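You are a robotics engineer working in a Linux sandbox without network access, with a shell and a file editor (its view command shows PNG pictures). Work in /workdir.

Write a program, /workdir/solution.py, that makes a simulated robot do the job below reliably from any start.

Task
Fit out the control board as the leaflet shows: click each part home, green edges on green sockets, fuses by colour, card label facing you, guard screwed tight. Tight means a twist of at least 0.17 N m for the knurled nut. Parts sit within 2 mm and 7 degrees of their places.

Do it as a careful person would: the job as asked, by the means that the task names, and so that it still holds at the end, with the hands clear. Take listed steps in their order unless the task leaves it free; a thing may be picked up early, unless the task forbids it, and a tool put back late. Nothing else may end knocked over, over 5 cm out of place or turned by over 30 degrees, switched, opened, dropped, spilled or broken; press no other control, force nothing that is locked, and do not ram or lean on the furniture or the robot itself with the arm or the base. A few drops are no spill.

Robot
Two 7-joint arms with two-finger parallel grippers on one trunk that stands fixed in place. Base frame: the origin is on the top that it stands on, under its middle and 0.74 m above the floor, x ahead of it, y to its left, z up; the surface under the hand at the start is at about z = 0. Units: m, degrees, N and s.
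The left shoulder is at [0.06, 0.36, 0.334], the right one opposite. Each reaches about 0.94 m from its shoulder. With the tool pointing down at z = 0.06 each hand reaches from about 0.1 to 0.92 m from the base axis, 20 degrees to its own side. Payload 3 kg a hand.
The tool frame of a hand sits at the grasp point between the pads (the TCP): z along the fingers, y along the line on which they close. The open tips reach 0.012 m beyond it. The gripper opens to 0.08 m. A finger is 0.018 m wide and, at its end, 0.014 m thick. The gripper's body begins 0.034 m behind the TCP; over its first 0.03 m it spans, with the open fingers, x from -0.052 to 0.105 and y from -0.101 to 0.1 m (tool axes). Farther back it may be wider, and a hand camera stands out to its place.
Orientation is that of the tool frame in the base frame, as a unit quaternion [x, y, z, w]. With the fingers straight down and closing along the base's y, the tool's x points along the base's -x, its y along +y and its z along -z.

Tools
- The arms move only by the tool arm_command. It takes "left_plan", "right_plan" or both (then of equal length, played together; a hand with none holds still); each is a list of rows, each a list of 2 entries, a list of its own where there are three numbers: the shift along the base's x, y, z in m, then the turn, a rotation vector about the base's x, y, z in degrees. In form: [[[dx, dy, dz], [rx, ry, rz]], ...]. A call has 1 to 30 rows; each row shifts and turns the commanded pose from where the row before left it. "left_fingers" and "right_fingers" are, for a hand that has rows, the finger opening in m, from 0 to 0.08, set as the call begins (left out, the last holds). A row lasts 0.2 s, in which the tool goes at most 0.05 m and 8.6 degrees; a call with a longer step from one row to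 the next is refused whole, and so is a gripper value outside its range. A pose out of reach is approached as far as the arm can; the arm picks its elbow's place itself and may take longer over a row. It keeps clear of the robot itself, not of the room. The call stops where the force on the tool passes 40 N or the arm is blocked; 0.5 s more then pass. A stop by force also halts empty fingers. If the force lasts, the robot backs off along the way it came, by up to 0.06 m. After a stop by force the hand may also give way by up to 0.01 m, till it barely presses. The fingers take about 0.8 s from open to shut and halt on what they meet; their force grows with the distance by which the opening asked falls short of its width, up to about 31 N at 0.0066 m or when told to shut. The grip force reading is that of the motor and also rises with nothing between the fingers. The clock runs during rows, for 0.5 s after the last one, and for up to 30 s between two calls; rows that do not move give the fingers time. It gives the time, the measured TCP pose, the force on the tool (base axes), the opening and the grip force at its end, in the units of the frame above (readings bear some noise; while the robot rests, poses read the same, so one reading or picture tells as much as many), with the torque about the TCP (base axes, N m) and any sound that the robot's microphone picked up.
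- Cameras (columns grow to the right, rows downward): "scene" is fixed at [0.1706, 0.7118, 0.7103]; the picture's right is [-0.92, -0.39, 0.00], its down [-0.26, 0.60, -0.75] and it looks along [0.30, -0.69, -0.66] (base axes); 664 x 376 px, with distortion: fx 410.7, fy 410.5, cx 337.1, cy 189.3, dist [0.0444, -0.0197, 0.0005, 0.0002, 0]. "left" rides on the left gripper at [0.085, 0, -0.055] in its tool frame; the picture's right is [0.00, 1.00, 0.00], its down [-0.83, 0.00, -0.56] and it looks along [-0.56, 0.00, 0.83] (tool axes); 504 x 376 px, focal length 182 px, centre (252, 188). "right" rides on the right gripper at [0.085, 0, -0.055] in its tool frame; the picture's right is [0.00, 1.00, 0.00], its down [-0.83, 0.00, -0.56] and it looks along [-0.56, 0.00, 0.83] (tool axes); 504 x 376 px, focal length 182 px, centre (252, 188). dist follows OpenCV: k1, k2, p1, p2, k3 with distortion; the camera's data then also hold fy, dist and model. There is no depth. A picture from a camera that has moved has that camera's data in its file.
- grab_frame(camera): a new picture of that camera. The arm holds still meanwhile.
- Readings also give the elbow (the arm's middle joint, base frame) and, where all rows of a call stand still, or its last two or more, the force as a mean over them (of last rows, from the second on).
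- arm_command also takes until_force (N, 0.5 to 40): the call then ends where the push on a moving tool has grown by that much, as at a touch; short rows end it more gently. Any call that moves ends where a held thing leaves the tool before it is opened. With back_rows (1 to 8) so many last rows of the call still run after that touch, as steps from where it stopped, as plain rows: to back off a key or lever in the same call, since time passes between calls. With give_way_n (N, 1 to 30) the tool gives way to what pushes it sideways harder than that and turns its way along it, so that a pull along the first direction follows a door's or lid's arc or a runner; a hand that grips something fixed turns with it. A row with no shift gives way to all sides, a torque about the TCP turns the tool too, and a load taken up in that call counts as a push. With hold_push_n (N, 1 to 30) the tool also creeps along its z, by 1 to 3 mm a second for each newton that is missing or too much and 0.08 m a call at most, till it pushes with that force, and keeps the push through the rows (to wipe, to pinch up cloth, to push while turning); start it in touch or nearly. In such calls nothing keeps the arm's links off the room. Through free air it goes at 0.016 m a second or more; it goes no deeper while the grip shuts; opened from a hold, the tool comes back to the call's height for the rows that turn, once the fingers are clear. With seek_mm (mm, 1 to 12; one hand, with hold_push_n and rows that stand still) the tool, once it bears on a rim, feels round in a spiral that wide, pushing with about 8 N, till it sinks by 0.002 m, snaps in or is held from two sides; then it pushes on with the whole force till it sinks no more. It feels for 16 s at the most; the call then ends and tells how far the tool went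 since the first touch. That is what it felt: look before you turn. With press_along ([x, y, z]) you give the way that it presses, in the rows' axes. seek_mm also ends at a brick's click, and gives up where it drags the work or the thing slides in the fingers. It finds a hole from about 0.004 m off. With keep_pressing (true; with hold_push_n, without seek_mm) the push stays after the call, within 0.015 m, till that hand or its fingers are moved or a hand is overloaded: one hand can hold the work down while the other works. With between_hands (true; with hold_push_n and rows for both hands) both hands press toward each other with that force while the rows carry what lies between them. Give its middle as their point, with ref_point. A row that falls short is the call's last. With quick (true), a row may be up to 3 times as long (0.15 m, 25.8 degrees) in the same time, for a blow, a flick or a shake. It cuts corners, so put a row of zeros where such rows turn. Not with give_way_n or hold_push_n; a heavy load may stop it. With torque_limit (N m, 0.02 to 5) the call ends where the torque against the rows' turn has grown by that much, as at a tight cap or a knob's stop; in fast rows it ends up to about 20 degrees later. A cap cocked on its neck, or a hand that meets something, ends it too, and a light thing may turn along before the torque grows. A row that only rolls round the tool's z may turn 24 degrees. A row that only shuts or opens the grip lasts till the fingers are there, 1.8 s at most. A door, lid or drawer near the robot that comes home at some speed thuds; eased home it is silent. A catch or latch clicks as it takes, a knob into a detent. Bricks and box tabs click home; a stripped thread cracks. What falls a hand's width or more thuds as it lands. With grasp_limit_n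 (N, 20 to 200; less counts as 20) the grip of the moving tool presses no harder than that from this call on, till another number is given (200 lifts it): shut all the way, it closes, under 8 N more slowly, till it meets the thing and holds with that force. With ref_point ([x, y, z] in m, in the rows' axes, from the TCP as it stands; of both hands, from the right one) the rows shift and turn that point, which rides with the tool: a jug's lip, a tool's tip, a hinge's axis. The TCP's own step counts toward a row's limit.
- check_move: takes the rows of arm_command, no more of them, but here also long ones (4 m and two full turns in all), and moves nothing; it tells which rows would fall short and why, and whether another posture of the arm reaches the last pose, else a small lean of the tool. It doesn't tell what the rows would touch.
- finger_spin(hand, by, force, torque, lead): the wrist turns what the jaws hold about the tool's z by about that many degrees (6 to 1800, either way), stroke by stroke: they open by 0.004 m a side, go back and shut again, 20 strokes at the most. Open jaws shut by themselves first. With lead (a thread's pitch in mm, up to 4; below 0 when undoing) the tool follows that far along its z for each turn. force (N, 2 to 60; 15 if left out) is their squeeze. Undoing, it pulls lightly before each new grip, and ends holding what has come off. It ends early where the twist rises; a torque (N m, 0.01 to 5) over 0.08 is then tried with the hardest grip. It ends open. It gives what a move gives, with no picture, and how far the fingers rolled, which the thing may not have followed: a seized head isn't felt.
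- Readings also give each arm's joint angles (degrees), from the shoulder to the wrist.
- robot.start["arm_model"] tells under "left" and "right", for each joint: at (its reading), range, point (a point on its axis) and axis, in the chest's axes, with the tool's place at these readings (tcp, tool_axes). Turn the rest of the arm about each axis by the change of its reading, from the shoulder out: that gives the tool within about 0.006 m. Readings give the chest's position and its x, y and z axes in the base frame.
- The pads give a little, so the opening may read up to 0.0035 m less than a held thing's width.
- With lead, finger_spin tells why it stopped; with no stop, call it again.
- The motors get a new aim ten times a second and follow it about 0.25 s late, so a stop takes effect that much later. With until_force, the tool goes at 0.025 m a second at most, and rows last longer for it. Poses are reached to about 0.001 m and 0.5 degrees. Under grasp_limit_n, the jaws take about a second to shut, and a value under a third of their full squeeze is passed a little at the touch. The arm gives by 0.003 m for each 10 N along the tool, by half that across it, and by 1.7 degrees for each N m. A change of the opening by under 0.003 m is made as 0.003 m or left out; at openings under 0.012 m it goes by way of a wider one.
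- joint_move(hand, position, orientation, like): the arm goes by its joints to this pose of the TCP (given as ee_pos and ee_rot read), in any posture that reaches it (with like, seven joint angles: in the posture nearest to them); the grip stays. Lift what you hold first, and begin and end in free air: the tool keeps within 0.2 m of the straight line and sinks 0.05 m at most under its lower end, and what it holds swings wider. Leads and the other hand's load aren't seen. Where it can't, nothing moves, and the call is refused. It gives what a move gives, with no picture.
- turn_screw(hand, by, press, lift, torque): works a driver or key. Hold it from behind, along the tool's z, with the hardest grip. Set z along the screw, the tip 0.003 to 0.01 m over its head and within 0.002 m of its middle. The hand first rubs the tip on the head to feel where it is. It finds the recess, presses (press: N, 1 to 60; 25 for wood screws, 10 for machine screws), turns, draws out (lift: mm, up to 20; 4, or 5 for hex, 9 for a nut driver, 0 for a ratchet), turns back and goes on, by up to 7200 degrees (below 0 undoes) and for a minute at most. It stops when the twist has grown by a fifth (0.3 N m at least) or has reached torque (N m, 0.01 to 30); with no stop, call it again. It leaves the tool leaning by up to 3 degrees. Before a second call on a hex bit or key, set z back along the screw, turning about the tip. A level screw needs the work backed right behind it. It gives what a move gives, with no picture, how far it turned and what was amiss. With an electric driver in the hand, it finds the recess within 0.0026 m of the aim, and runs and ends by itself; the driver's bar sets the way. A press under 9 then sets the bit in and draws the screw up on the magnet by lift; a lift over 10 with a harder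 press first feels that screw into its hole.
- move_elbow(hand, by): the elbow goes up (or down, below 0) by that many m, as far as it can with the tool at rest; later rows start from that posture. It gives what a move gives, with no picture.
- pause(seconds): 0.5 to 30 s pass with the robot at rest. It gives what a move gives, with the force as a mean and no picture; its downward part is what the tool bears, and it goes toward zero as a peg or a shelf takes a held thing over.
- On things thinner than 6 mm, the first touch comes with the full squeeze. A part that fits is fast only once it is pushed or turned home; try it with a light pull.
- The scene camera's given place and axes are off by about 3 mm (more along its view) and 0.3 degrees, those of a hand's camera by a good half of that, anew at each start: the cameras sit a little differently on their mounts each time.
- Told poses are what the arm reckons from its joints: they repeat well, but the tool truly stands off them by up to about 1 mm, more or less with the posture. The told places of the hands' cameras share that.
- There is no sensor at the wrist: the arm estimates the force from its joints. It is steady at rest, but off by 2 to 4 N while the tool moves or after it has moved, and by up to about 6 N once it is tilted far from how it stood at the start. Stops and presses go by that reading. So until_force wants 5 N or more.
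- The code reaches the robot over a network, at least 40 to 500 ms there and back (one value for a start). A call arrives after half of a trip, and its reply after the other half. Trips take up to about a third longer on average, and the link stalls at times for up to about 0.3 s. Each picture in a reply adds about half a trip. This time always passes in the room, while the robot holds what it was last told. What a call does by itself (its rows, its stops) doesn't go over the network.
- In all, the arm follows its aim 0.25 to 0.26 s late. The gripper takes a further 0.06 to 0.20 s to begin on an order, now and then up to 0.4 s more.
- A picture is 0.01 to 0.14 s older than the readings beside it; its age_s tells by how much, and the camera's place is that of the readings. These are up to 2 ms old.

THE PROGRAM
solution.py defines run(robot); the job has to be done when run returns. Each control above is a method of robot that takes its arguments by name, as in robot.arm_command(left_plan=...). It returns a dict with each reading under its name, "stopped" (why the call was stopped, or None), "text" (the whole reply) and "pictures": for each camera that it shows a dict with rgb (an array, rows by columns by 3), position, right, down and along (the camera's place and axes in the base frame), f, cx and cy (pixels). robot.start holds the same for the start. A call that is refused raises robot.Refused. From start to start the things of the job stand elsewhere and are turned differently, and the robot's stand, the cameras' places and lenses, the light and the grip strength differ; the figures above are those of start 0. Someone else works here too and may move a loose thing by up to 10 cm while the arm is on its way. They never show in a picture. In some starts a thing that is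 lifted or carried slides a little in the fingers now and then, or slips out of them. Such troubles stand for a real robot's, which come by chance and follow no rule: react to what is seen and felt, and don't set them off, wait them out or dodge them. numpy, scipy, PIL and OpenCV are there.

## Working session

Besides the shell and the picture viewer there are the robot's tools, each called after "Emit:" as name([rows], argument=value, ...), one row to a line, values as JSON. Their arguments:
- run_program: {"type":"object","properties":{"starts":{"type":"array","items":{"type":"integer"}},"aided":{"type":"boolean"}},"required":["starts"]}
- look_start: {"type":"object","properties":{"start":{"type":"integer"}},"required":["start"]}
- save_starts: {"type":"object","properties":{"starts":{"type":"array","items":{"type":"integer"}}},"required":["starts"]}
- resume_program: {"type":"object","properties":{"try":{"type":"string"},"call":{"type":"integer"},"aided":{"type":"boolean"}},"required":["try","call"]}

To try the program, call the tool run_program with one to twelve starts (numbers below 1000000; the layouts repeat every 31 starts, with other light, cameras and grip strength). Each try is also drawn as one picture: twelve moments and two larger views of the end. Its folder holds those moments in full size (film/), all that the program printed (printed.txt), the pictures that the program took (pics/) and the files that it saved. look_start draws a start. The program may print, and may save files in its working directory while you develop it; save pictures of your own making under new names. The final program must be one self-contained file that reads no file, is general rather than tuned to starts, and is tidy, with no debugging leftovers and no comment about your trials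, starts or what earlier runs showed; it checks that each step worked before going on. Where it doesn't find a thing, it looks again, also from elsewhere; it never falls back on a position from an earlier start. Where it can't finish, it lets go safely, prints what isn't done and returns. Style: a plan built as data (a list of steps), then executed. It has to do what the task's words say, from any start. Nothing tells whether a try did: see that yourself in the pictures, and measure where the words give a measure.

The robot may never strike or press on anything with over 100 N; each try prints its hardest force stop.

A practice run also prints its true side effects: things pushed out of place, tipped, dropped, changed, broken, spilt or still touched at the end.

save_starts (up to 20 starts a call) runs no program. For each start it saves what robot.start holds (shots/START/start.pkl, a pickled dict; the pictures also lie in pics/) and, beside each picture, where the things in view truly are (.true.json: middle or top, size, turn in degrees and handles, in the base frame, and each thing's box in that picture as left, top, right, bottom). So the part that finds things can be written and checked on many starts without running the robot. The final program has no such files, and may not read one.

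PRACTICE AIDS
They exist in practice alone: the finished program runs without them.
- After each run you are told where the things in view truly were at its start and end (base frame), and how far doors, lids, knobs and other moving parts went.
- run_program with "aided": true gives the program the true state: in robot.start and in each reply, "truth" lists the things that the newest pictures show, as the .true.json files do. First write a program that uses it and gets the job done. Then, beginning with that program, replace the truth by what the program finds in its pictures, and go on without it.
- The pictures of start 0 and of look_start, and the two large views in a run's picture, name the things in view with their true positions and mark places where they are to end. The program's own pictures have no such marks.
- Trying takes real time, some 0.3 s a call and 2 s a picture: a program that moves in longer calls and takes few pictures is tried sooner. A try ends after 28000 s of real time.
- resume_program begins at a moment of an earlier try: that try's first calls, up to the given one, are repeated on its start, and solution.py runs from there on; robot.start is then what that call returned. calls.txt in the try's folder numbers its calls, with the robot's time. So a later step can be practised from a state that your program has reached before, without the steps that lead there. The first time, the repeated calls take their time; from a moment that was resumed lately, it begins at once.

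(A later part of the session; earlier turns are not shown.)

```bash
cd /workdir && wc -l src/* && cat build.sh && cat src/i_work.py
```

```text
    96 src/a_math.py
   253 src/b_render.py
    51 src/c_space.py
   227 src/d_models.py
   333 src/e_seeing.py
   188 src/f_table.py
   330 src/g_arms.py
   274 src/h_planning.py
   372 src/i_work.py
  2124 total
#!/bin/sh
# build.sh [extra files]: src + extras -> solution.py
cd /workdir; cat src/[a-z]_*.py "$@" > solution.py; (cd tmp && python -c "import runpy; runpy.run_path('../solution.py')['run']") && wc -l solution.py; python -m pyflakes solution.py 2>/dev/null | head


# ---------------------------------------------------------------- the work

LOOKOUTS = [                    # camera places (x, y to the hand's own side, z), for a first and for a further look
    [(0.40, 0.42, 0.38), (0.40, 0.15, 0.38), (0.26, 0.15, 0.27), (0.27, 0.42, 0.27)],
    [(0.44, 0.28, 0.39), (0.33, 0.28, 0.25), (0.33, 0.06, 0.25), (0.22, 0.20, 0.23)]]
LOOKING_DOWN = Ry(34.2) @ DOWN
TRIES = 8
PITCH = 1 * MM                  # of the studs' thread
TWIST = 0.2                     # N m: a little more than a tight nut has to bear


class Fitter:
    """Carries out the steps with both arms."""

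    def __init__(self, robot):
        readings = dict(robot.start)
        self.arms = {hand: Arm(robot, readings, hand) for hand in SIDES}
        self.table = Table()
        self.planner = Planner(self.table)
        self.looks = 0          # how many sets of lookouts the present knowledge comes from

    # getting about

    def travel(self, arm, goal, fingers=None, then=()):
        """Takes the hand through free air to the goal, in a posture in which it can go on through the poses."""
        blocks = self.table.blocks() + TABLE_TOP + self.arms[OTHER[arm.hand]].blocks()
        chain = easy_chain(arm.hand, [goal, *then])
        if fingers and abs(arm.opening - fingers) > 2 * MM:
            arm.set_fingers(fingers)
        for posture in [] if chain is None else route(arm.hand, arm.joints, chain[0], arm.balls(), blocks):
            before = arm.joints
            if arm.swing(posture):
                arm.swing(before)
                break
        if not arm.is_at(goal) or (then and not arm.can_follow(then)):
            self.planner.bar(arm.hand, goal)
            raise Unreachable(f'the {arm.hand} hand does not get to {np.round(goal.p, 2)}')

    def rest(self, arm):
        if not arm.is_at(rest_pose(arm.hand), 0.02):
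            self.travel(arm, rest_pose(arm.hand))

    def clear_for(self, arm):
        self.rest(self.arms[OTHER[arm.hand]])

    # looking

    def survey(self, wanted):
        """Looks the table over from above; when called again at once, from further places too."""
        views = []
        self.looks = min(self.looks + 1, len(LOOKOUTS))
        for arm in sorted(self.arms.values(), key=lambda arm: arm.is_at(rest_pose(arm.hand), 0.02)):
            pictures = []
            for x, y, z in itertools.chain(*LOOKOUTS[:self.looks]):
                with contextlib.suppress(Unreachable):
                    self.travel(arm, Pose((x, y * SIDES[arm.hand], z) - LOOKING_DOWN @ CAMERA.p, LOOKING_DOWN), 0.08)
                    pictures.append(arm.picture())
            if len(pictures) > 2:
                arm.mount, arm.white = mount_shift(pictures), table_colour(pictures)
            views += [hand_view(picture, arm.opening, arm.mount, arm.white) for picture in pictures]
            self.rest(arm)
        self.table.survey(views, wanted)
        self.planner.known.clear()

    def look_again(self, arm, thing):
        seen = self.table.seen_again(arm.look(), thing)
        if not seen:
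            raise Lost(f'the {thing.kind.name} is no longer where it was')
        self.table.loose[self.table.loose.index(thing)] = seen
        return seen

    # taking, passing and putting down

    def fetch(self, step):
        """Gets a part of the step's kind into a hand that can seat it, and gives that arm."""
        for _ in range(10):
            way = self.planner.best_way(step)
            if not way:
                self.planner.barred.clear()
                raise Lost(f'no {step.kind.name} is found within reach')
            arm = self.arms[way.hand]
            if not self.take(arm, way.thing, way.grasp):
                continue
            if not way.in_place:
                lifted = arm.pose.raised(LIFT)
                arm.follow(line(arm.pose, lifted, 0.005) + line(lifted, lifted.backed(HOVER), 0.015))
            if way.aside:
                self.put_down(arm, way.aside)
            else:
                return self.pass_on(arm, way) if way.meeting else arm
        raise Setback(f'the {step.kind.name} does not come to hand')

    def take(self, arm, thing, grasp):
        """Takes hold of the thing, unless the hand doesn't get there or a closer look shows it lying otherwise."""
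        hover, *onward = approach(thing.pose @ grasp.pose)
        self.clear_for(arm)
        try:
            self.travel(arm, hover, grasp.width + SPARE, onward)
        except Unreachable:
            return False
        seen = self.look_again(arm, thing)
        if norm(seen.middle - thing.middle) > 0.006 or norm(turn_between(seen.pose.R, thing.pose.R)) > 10:
            return False
        grasp = self.planner.eased(seen, grasp) or grasp
        tool = seen.pose @ grasp.pose
        arm.follow(line(arm.pose, tool.backed(0.04), 0.012) + line(tool.backed(0.04), tool.backed(0.025)))
        if not (self.reach_in(arm, tool, seen) and arm.pinch(grasp)):
            self.planner.bar(arm.hand, tool)
            arm.move_to(tool.backed(HOVER))
            raise Lost(f'the {arm.hand} hand did not get hold of the {thing.kind.name}')
        self.table.loose.remove(seen)
        arm.hold(seen.kind, grasp, seen.pose.R)
        return True

    def reach_in(self, arm, tool, thing):
        """Lowers the open fingers round the thing, down to its support if that is close. Tells if they got there."""
        tips = carried(hand_balls(round(arm.opening / MM)), [tool])
        if clearances(tips, self.table.blocks(thing) + TABLE_TOP)[0] > 1.2 * MM:
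            arm.feel_to(tool)
        elif not (arm.feel_to(tool.raised(0.002)) or arm.feel_to(tool.raised(-0.0045))):
            arm.move_to(tool)
        return arm.is_at(tool)

    def put_down(self, arm, pose):
        """Sets the load down at the pose and draws the hand back."""
        tool = pose @ arm.load.pose.inverse()
        self.travel(arm, tool.backed(HOVER).raised(LIFT), then=[tool.raised(LIFT), tool])
        arm.move_to(tool.raised(0.010), 0.015)
        arm.feel_to(tool.raised(-0.004))
        self.table.loose.append(Thing(arm.load.kind, arm.load.kind.settled(pose)))
        arm.release(SPARE)
        arm.move_to(tool.backed(HOVER), 0.015)

    def pass_on(self, giver, way):
        """Holds the load out for the other hand to take, and gives that arm."""
        taker, second = self.arms[OTHER[giver.hand]], way.second
        offered = way.meeting @ way.grasp.pose
        self.travel(giver, offered, then=[offered.backed(HOVER)])
        giver.inspect_load(giver.look())
        tool = giver.held.pose @ second.pose
        self.travel(taker, tool.backed(0.045), second.width + SPARE, [tool])
        try:
            seen = self.look_at_offer(taker, giver)
            tool = Pose(seen.middle - giver.held.middle) @ tool
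            taker.move_to(tool.backed(0.018), 0.012)
            taker.feel_to(tool)
            if not (taker.is_at(tool, 0.0025) and taker.pinch(second)):
                self.planner.bar(taker.hand, tool)
                raise Setback(f'the {taker.hand} hand did not get hold of the {seen.kind.name}')
        except Setback:
            taker.move_to(tool.backed(HOVER), 0.015)
            raise
        taker.hold(seen.kind, second, UPRIGHT)
        giver.release(SPARE)
        giver.move_to(giver.pose.backed(HOVER), 0.015)
        self.rest(giver)
        return taker

    def look_at_offer(self, taker, giver):
        """The part that the giver holds out, as the taker's camera shows it."""
        pads = pads_mesh(giver.opening).placed(giver.pose)
        return refined([taker.look()], giver.held, (2, 2, 2, 0.5), (2.0, 1.2, 0.8, 0.6), context=pads)

    # seating

    def aim(self, arm, step):
        """Hovers over the step's place, looks at it and at the load, and gives the tool's pose with the part home."""
        effort, seat = self.planner.seating(arm.hand, arm.load.pose, arm.grasp.width, step)
        if effort == NEVER:
            raise Setback(f'the {arm.hand} hand does not reach the place')
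        home = self.table.board.pose @ seat @ arm.load.pose.inverse()
        self.travel(arm, home.raised(step.rim + 0.02), then=[home])
        view = arm.look()
        seated = joined(*[thing.mesh for thing in self.table.seated])
        hidden = View(view.image, view.p, view.R, view.f, view.centre, view.blocker + arm.held.mesh + seated)
        board = refined([hidden], self.table.board, (3, 3, 1.5, 1), (1.6, 1.0, 0.6, 0.6), 2)
        arm.inspect_load(view, board.mesh + seated)
        if is_turned_about([view], arm.held, 15):
            raise Setback(f'the {step.kind.name} is held the wrong way round')
        return board.pose @ seat @ arm.load.pose.inverse()

    def lower(self, arm, home, step):
        """Lowers the load until it bears on something, and tells how far it then is above home."""
        above = home.raised(step.rim + 0.005)
        if arm.pose.p[2] < above.p[2]:
            arm.shift(Z * (above.p[2] - arm.pose.p[2]), 0.005)
        arm.move_to(above, 0.008)
        if arm.feel_to(home.raised(-0.003)):
            arm.bear_down(6)
        return arm.pose.p[2] - home.p[2]

    def gauge(self, arm, step):
        """Like aim, whose picture leaves open how far off the load is along the line of sight: setting it on the rim tells."""
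        home = self.aim(arm, step)
        self.lower(arm, (home @ arm.load.pose).turned(Rz(step.skew)) @ arm.load.pose.inverse(), step)
        touched = arm.pose.p[2] - step.rim
        if abs(touched - home.p[2]) > 0.002:
            arm.shift(Z * 0.01, 0.005)
            home = self.aim(arm, step)
        sight = home.R @ (CAMERA.p - arm.load.pose.p)
        return home.shifted(sight * np.clip(touched - home.p[2], -0.004, 0.004) / sight[2])

    def leave(self, arm, step):
        """Lets go of the seated load and lifts the hand off."""
        self.table.seated.append(Thing(step.kind, self.table.board.pose @ step.seat))
        arm.release(0.008)
        arm.shift(Z * 0.05, 0.015)

    def click_home(self, arm, step):
        arm.clicked = False
        for radius in (1.2, 2.5, 3.5):
            home = self.gauge(arm, step)
            if self.lower(arm, home, step) > step.rim - MM:
                arm.bear_down(10, seek_mm=radius)
            if arm.pose.p[2] - home.p[2] < step.rim - MM and self.press(arm, home):
                return self.leave(arm, step)
            arm.shift(Z * 0.02, 0.005)
        raise Setback(f'the {step.kind.name} does not click home')

    def press(self, arm, home):
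        """Presses straight down, harder and harder, until the load clicks home, and then eases off."""
        start, given = arm.force, np.zeros(3)
        for _ in range(14):
            if arm.clicked or arm.force[2] > 32 or arm.pose.p[2] < home.p[2] - 0.007:
                break
            shift = np.r_[(arm.force - start)[:2] * 0.1, max((arm.force[2] - 35) * 0.3, -2)] * MM
            given += shift
            if arm.play([[shift.tolist(), STILL[1]], STILL]):
                return arm.clicked
        if arm.force[2] > 6:
            arm.shift(np.r_[-given[:2], (arm.force[2] - 3) * 0.3 * MM], 0.005)
        return arm.clicked

    def lay_on(self, arm, step):
        for _ in range(3):
            home = self.aim(arm, step)
            if self.lower(arm, home, step) > 0.004:
                arm.bear_down(8, seek_mm=3.5)
            if arm.pose.p[2] - home.p[2] < 0.003:
                return self.leave(arm, step)
            arm.shift(Z * 0.02, 0.005)
        raise Setback(f'the {step.kind.name} does not go down over the posts')

    def screw_on(self, arm, step):
        """Starts the nut on its stud and runs it down until it is tight."""
        _, start, sweep = self.planner.stroke(arm.hand, step)
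        for _ in range(3):
            if self.table.is_at_place(arm.held, step):
                seat = Pose(np.r_[arm.held.pose.p[:2], step.seat.p[2]])
                arm.bear_down(6)
            else:
                home = self.gauge(arm, step)
                seat = home @ arm.load.pose
                self.lower(arm, home, step)
            if self.start_thread(arm, sweep):
                break
            arm.shift(Z * 0.02, 0.005)
        else:
            raise Setback('the nut does not take on its stud')
        arm.load = None
        try:
            self.run_down(arm, Pose(seat.p + Z * arm.grasp.pose.p[2], start), step.rim, sweep)
        finally:
            arm.release(SPARE)
            arm.shift(Z * 0.05, 0.015)
        self.table.seated.append(Thing(NUT, seat))

    def start_thread(self, arm, sweep):
        """Turns the held nut about its own axis, and tells whether it then withstands a light pull."""
        nut, grip = arm.held.pose, arm.load.pose.inverse()
        arm.follow([nut.turned(Rz(-turn)).raised(-PITCH * turn / 360) @ grip for turn in np.arange(7.5, sweep + 1, 7.5)])
        before = arm.pose
        arm.shift(Z * 0.005, 0.002)
        holds = arm.pose.p[2] - before.p[2] < 1.5 * MM
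        if holds:
            arm.shift(Z * -0.004)
        return holds

    def run_down(self, arm, low, height, sweep):
        """Turns the nut down its stud, and on until it resists at once twice running. Then the pads slip on it."""
        sink, firm = PITCH * sweep / 360, []
        for above in np.arange(height - sink, 0, -sink):
            self.grip_again(arm, low.raised(above))
            arm.roll(-sweep, min(sink, above))
        while firm[-2:] != [True, True]:
            if len(firm) == 16:
                raise Lost('the nut does not get tight')
            self.grip_again(arm, low)
            firm.append(bool(arm.roll(-sweep, torque_limit=TWIST)) and arm.rolled_from(low) < 45)
        for _ in range(5):
            self.grip_again(arm, low)
            arm.roll(-min(sweep, 135))

    def grip_again(self, arm, tool):
        arm.release(SPARE)
        arm.roll(arm.rolled_from(tool), -1.5 * MM)
        arm.move_to(tool)
        arm.set_fingers(0)

    # the whole job

    def get_rid(self, arm):
        """Puts the load down on a free spot, or else on whatever is below it."""
        for _ in range(4):
            with contextlib.suppress(Unreachable):
                return self.put_down(arm, self.planner.spare_pose(arm))
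        arm.feel_to(arm.pose.raised(-arm.pose.p[2]))
        arm.release(SPARE)
        arm.shift(Z * HOVER, 0.015)
        raise Lost(f'the {arm.hand} hand has set its load down where it was')

    def recover(self):
        """Puts down whatever is held, and takes both hands out of the way."""
        for arm in sorted(self.arms.values(), key=lambda arm: bool(arm.load)):
            try:
                if arm.load:
                    self.get_rid(arm)
            except Lost as setback:
                print(setback)
                self.looks = 0
            with contextlib.suppress(Unreachable):
                self.rest(arm)

    def carry_out(self, step, wanted):
        """Does one step, with fresh looks and further tries where it goes wrong, and tells whether it is done."""
        look = not self.looks
        for _ in range(TRIES):
            try:
                if look:
                    self.survey(wanted)
                step.action(self, self.fetch(step), step)
                return True
            except Setback as setback:
                print(f'{step.name}: {setback}')
                self.recover()
                look = isinstance(setback, Lost) or not self.looks
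        return False


@dataclass
class Step:
    name: str
    kind: Kind
    seat: Pose          # the part's place in the board's frame
    rim: float          # how far above that it first meets the board
    action: callable
    skew: float = 20    # the turn with which it can't go in


ACROSS = Rz(-90)        # green edges toward the green sockets, and the card's label toward the robot
PLAN = [
    *[Step(f'driver {name}', DRIVER, at(0, y, 17.1, ACROSS), 6 * MM, Fitter.click_home)
      for name, y in zip(('E1', 'E0', 'Z', 'Y', 'X'), DRIVER_YS)],
    Step('blue fuse', BLUE_FUSE, at(FRONT_X, BLUE_Y, 16.6, ACROSS), 6.4 * MM, Fitter.click_home),
    Step('yellow fuse', YELLOW_FUSE, at(FRONT_X, YELLOW_Y, 16.6, ACROSS), 6.4 * MM, Fitter.click_home),
    Step('wireless module', MODULE, at(FRONT_X, MODULE_Y, 17.1, ACROSS), 6 * MM, Fitter.click_home),
    Step('memory card', CARD, at(FRONT_X, CARD_Y, 14.9, ACROSS), 13.7 * MM, Fitter.click_home),
    Step('guard', GUARD, at(0, 0, 46, ACROSS), 16 * MM, Fitter.lay_on),
    *[Step(f'{name} nut', NUT, at(0, y, 56), 6 * MM, Fitter.screw_on, 0) for name, y in (('right', -POST_Y), ('left', POST_Y))]]


def run(robot):
    fitter = Fitter(robot)
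    for arm in fitter.arms.values():
        arm.shift((min(0.5 - arm.pose.p[0], 0), 0, max(0.36 - arm.pose.p[2], 0)), 0.03)
    for done, step in enumerate(PLAN):
        if not fitter.carry_out(step, [later.kind for later in PLAN[done:]]):
            print('Not done:', ', '.join(later.name for later in PLAN[done:]))
            break
    fitter.recover()
```

```bash
cd /workdir && cat src/g_arms.py
```

```text
# ---------------------------------------------------------------- the arms' reach

SIDES = {'left': 1, 'right': -1}
OTHER = {'left': 'right', 'right': 'left'}
SENSES = {'left': np.array([-1, 1, -1, 1, -1, 1, -1.0]), 'right': np.ones(7)}
LIMITS = np.array([[-164, 164], [-99, 99], [-164, 164], [6, 171], [-164, 164], [-33, 179], [-209, 119.0]])
UPPER_ARM, FOREARM, WRIST = np.array([[0.0825, 0, 0.316], [-0.0825, 0, 0.384], [-0.088, 0, 0.207]])


def shoulder(hand):
    return np.array([0.06, 0.36 * SIDES[hand], 0.334])


def rest_pose(hand):
    return Pose((0.24, 0.71 * SIDES[hand], 0.33), Rz(60 * SIDES[hand]) @ DOWN)


def postures(hand, pose):
    """The joint angles with which the arm reaches the pose, for every degree of the last joint."""
    q7 = np.arange(*LIMITS[6]) * SENSES[hand][6]
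    R6 = pose.R @ Rz(-q7)
    reach = pose.p - R6 @ WRIST - shoulder(hand)
    a, b = norm(UPPER_ARM), norm(FOREARM)
    bend = ((reach ** 2).sum(1) - a * a - b * b) / (2 * a * b)
    q4 = np.degrees(np.arccos(bend.clip(-1, 1)) + np.arcsin(UPPER_ARM[0] / a) - np.arcsin(FOREARM[0] / b))
    in4, in6 = FOREARM + Ry(-q4) @ UPPER_ARM, np.einsum('nji,nj->ni', R6, reach)
    sine = -in6[:, 1] / in4[:, 0]
    real = (abs(bend) < 1) & (abs(sine) < 1)
    q4, q7, R6, in4, in6, roll = q4[real], q7[real], R6[real], in4[real], in6[real], np.degrees(np.arcsin(sine[real]))
    found = []
    for q5 in (roll, np.copysign(180, roll) - roll):
        q6 = np.degrees(np.arctan2(in4[:, 0] * np.cos(np.radians(q5)), in4[:, 2]) - np.arctan2(in6[:, 0], in6[:, 2]))
        q6 = (q6 + 107) % 360 - 107
        R3 = R6 @ Ry(-q6) @ Rz(-q5) @ Ry(-q4)
        for s in (1, -1):
            q1, q3 = np.degrees(np.arctan2(s * R3[:, [1, 2], [2, 1]], s * R3[:, [0, 2], [2, 0]] * [1, -1])).T
            found.append(np.stack([q1, s * np.degrees(np.arccos(R3[:, 2, 2].clip(-1, 1))), q3, q4, q5, q6, q7], 1))
    found = np.vstack(found) * SENSES[hand]
    return found[((found > LIMITS[:, 0]) & (found < LIMITS[:, 1])).all(1)]


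def strain(q):
    """How far postures are from an easy one, with the elbow up and every joint well inside its range."""
    spare = np.minimum(q - LIMITS[:, 0], LIMITS[:, 1] - q)
    cramped = np.maximum([15, 15, 15, 9, 30, 55, 25] - spare, 0) ** 2 @ [1, 1, 1, 5, 0.3, 0.15, 0.6]
    return cramped + q ** 2 @ [0.002, 0.002, 0.01, 0, 0.006, 0, 0]


def easiest(found, near=None):
    """The easiest of the postures, or the one that the arm slips into from near."""
    return found[np.argmin(strain(found) + (0 if near is None else 0.3 * ((found - near) ** 2).sum(1)))]


def easy_chain(hand, poses):
    """The postures in which the arm goes through a few poses that lie close together; None if it can't."""
    options = []
    for pose in poses:
        options.append(postures(hand, pose))
        if not len(options[-1]):
            return None
    hardest = max(map(easiest, options), key=strain)
    chain = np.array([easiest(found, hardest) for found in options])
    return chain if np.ptp(chain[:, 3:], axis=0).max() < 45 else None


def links(hand, q):
    """The elbow, the wrist, the flange and the tool's pose in a posture."""
    q = q * SENSES[hand]
    R3 = Rz(q[0]) @ Ry(q[1]) @ Rz(q[2])
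    R6 = R3 @ Ry(q[3]) @ Rz(q[4]) @ Ry(q[5])
    elbow = shoulder(hand) + R3 @ UPPER_ARM
    wrist = elbow + R3 @ Ry(q[3]) @ FOREARM
    return elbow, wrist, wrist + R6[:, 0] * WRIST[0], Pose(wrist + R6 @ WRIST, R6 @ Rz(q[6]))


def tool_at(hand, q):
    return links(hand, q)[3]


def arm_balls(hand, q):
    """Balls round the wrist and the forearm."""
    elbow, wrist, flange, _ = links(hand, q)
    return np.c_[np.vstack([flange, np.linspace(wrist, elbow, 6)]), np.full(7, 0.068)]


def arm_gaps(hand, chain, blocks):
    """How far the wrist and the forearm stay from the blocks, and from the other arm's shoulder, in each posture."""
    other = block(*shoulder(OTHER[hand])[:2] / MM, 0, 0, 290, 660, 168)
    return clearances(np.array([arm_balls(hand, q) for q in chain]), blocks + [other])


@functools.lru_cache(maxsize=None)
def hand_balls(millimetres):
    """The hand at that opening, with a margin that is slight round the fingers."""
    return balls_in(hand_blocks(millimetres * MM)) * [1, 1, 1, 1.2]


def line(start, goal, step=0.04, turn_step=8.0):
    """The poses after start on the straight way to goal, no more than a row apart."""
    shift, turn = goal.p - start.p, turn_between(start.R, goal.R)
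    count = int(np.ceil(max(norm(shift) / step, norm(turn) / turn_step, 1e-6)))
    return [Pose(start.p + s * shift, turn_by(s * turn) @ start.R) for s in np.arange(1, count + 1) / count]


def joint_line(first, last, step):
    """The postures after first on the joints' straight way to last, no more than a step apart."""
    count = int(abs(last - first).max() // step) + 1
    return first + np.arange(1, count + 1)[:, None] / count * (last - first)


def stations(hand, first, last, count=80):
    """Postures to go by: both ends lifted and drawn clear in several ways, and others scattered between those."""
    lifted = []
    for q in (first, last):
        tool = tool_at(hand, q)
        x, y, _ = tool.p - shoulder(hand)
        lifted.append([np.degrees(np.arctan2(y, x)) * SENSES[hand][0], -20, 0, 140, 0, 60, q[6]])
        shifts = [Z * rise for rise in (0.04, 0.09, 0.16, 0.26)] + [(X + Z / 2) * ahead for ahead in (0.05, 0.12, 0.2)]
        for pose in [tool.backed(0.07), *map(tool.shifted, shifts)]:
            if len(found := postures(hand, pose)):
                lifted.append(easiest(found, q))
    chance = np.random.default_rng(0)
    a, b = chance.choice(lifted, (2, count))
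    scattered = a + chance.random(a.shape) * (b - a) + chance.normal(0, 10, a.shape)
    return np.vstack([lifted, scattered.clip(LIMITS[:, 0] + 8, LIMITS[:, 1] - 8)])


def shortest(hand, nodes, clear):
    """The postures on the shortest clear way from the first node to the second; none if there is no way."""
    points = np.array([tool_at(hand, q).p for q in nodes])
    lengths = abs(nodes[:, None] - nodes).max(2) + 300 * np.linalg.norm(points[:, None] - points, axis=2) + 30
    lengths[:, 2:] += 0.1 * strain(nodes[2:])
    queue, reached = [(0, 0, [0])], set()
    while queue:
        _, cost, way = heapq.heappop(queue)
        here = way[-1]
        if here in reached or (here and not all(clear(joint_line(*nodes[way[-2:]], step)).all() for step in (15, 2.5))):
            continue
        if here == 1:
            return list(nodes[way[1:]])
        reached.add(here)
        for node, length in enumerate(lengths[here]):
            heapq.heappush(queue, (cost + length + lengths[node, 1] * (node != 1), cost + length, way + [node]))
    return []


def route(hand, first, last, balls, blocks):
    """The postures by which the hand, its load and the forearm get clear from first to last."""
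    ends = [tool_at(hand, q) for q in (first, last)]
    room, arm_room = clearances(carried(balls, ends), blocks), arm_gaps(hand, [first, last], blocks).min()

    def clear(chain):
        poses = [tool_at(hand, q) for q in chain]
        off = np.array([[norm(pose.p - end.p) + 0.04 * norm(pose.R - end.R) for end in ends] for pose in poses])
        needed = np.minimum((room + 0.15 * off).min(1) - 0.003, margin)
        return (clearances(carried(balls, poses), blocks) > needed) & (
            arm_gaps(hand, chain, blocks) > min(arm_room, margin / 2) - 0.005)

    between = stations(hand, first, last)
    for margin in (0.022, 0.011, 0.006):
        if way := shortest(hand, np.vstack([first, last, between[clear(between)]]), clear):
            return way
    return []


# ---------------------------------------------------------------- driving the arms

class Setback(Exception):
    """A step did not go as planned."""


class Lost(Setback):
    """A part is not where it was taken to be."""


class Unreachable(Setback):
    """An arm finds no way to a pose."""


def rows_through(start, poses):
    return [[(b.p - a.p).tolist(), turn_between(a.R, b.R).tolist()] for a, b in zip([start] + poses, poses)]


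STILL = [[0.0, 0.0, 0.0], [0.0, 0.0, 0.0]]
SPARE = 0.012           # how much wider than a part the jaws open


class Arm:
    """One arm with its hand camera. load is what it holds, with its pose in the tool frame."""

    def __init__(self, robot, readings, hand):
        self.robot, self.readings, self.hand = robot, readings, hand
        self.load = self.grasp = self.restful = None
        self.clicked = False
        self.mount, self.white = np.zeros(3), np.full(3, 128.0)

    def read(self, name):
        return np.array(self.readings[f'{self.hand}_{name}'], float)

    @property
    def pose(self):
        return Pose(self.read('ee_pos'), Rotation.from_quat(self.read('ee_rot')).as_matrix())

    @property
    def opening(self):
        return float(self.read('opening'))

    @property
    def joints(self):
        return self.read('joint angles')

    @property
    def held(self):
        """The load as it now stands in the base frame."""
        return Thing(self.load.kind, self.pose @ self.load.pose)

    @property
    def force(self):
        return self.read('contact_force')

    def is_at(self, pose, within=0.004):
        return norm(self.pose.p - pose.p) < within and norm(turn_between(self.pose.R, pose.R)) < 2.5

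    def balls(self):
        balls = hand_balls(round(self.opening / MM))
        return np.vstack([balls, balls_in(self.load.blocks)]) if self.load else balls

    def blocks(self):
        """The hand, its load and the forearm as an obstacle."""
        hand = hand_blocks(self.opening) + (self.load.blocks if self.load else [])
        return placed(hand, self.pose) + [Block(Pose(ball[:3]), np.array([0, 0, 0.05]), 0.055)
                                          for ball in arm_balls(self.hand, self.joints)]

    def note(self, reply):
        """Takes in a move's reply and tells why it was stopped, if it was. Raises Lost if the load is gone."""
        self.readings.update(reply)
        self.clicked |= bool(re.search(r'^heard.*(snap|click)', reply['text'], re.MULTILINE))
        if self.load and ('left the tool' in (reply['stopped'] or '') or self.opening < 0.5 * MM):
            name, self.load = self.load.kind.name, None
            raise Lost(f'the {name} slipped out of the {self.hand} hand')
        return reply['stopped']

    def play(self, rows, fingers=None, **options):
        if fingers is not None:
            options[self.hand + '_fingers'] = float(np.clip(fingers, 0, 0.08))
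        for first in range(0, len(rows), 30):
            if stopped := self.note(self.robot.arm_command(**{self.hand + '_plan': rows[first:first + 30]}, **options)):
                return stopped
        return None

    def swing(self, posture):
        """Goes to the posture in stretches short enough to keep to the joints' straight way."""
        for q in joint_line(self.joints, posture, 75):
            tool = tool_at(self.hand, q)
            try:
                stopped = self.note(self.robot.joint_move(
                    hand=self.hand, position=tool.p.tolist(), like=q.tolist(),
                    orientation=Rotation.from_matrix(tool.R).as_quat().tolist()))
            except self.robot.Refused:
                poses = [self.pose] + [tool_at(self.hand, step) for step in joint_line(self.joints, q, 10)]
                stopped = self.follow([pose for a, b in zip(poses, poses[1:]) for pose in line(a, b)])
            if stopped or not self.is_at(tool, 0.01):
                return stopped or 'it fell short'
        return None

    def can_follow(self, poses):
        try:
            reply = self.robot.check_move(**{self.hand + '_plan': rows_through(self.pose, list(poses))})
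        except self.robot.Refused:
            return False
        return not reply.get(f'{self.hand} hand would fall short')

    def follow(self, path, fingers=None, **options):
        return self.play(rows_through(self.pose, path), fingers, **options)

    def move_to(self, goal, step=0.02, **options):
        return self.follow(line(self.pose, goal, step), **options)

    def shift(self, vector, step=0.01, **options):
        """Shifts the commanded pose, which under load lies beyond the measured one."""
        return self.move_to(self.pose.shifted(vector), step, **options)

    def feel_to(self, goal):
        """Moves slowly toward the goal and tells whether it met something."""
        return bool(self.move_to(goal, 0.002, until_force=6))

    def bear_down(self, force, **options):
        self.play([STILL] * 3, hold_push_n=force, press_along=[0, 0, -1], **options)

    def roll(self, degrees, sink=0.0, **options):
        """Turns the hand counterclockwise about the vertical through its TCP."""
        count = int(abs(degrees) // 23) + 1
        return self.play([[[0, 0, -sink / count], [0, 0, degrees / count]]] * count, **options)

    def rolled_from(self, tool):
        """How far the hand has turned clockwise from that pose."""
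        return (heading(tool.R) - heading(self.pose.R) + 30) % 360 - 30

    def set_fingers(self, opening):
        self.play([STILL], opening)

    def pinch(self, grasp):
        """Shuts the jaws and tells whether they hold something as wide as the grasp has it; if not, they open again."""
        self.set_fingers(0)
        if max(grasp.width - grasp.slack - 3.5 * MM, 0.5 * MM) < self.opening < grasp.width + 3 * MM:
            return True
        self.set_fingers(grasp.width + SPARE)
        return False

    def hold(self, kind, grasp, restful):
        """Notes what the hand now holds and how, and an attitude in which that can be put down."""
        self.load, self.grasp, self.restful = Thing(kind, grasp.pose.inverse()), grasp, restful

    def inspect_load(self, view, context=NOTHING):
        """Finds out from the hand's own picture how the load now sits between the pads."""
        seen = refined_in_hand(view, Thing(self.load.kind, self.grasp.pose.inverse()), context)
        if seen.share > 0.1:
            self.load = seen

    def release(self, by):
        self.load = None
        self.set_fingers(max(self.grasp.width + by, 0.014))

    def picture(self):
        return self.robot.grab_frame(camera=self.hand)['pictures'][self.hand]

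    def look(self):
        return hand_view(self.picture(), self.opening, self.mount, self.white)
```

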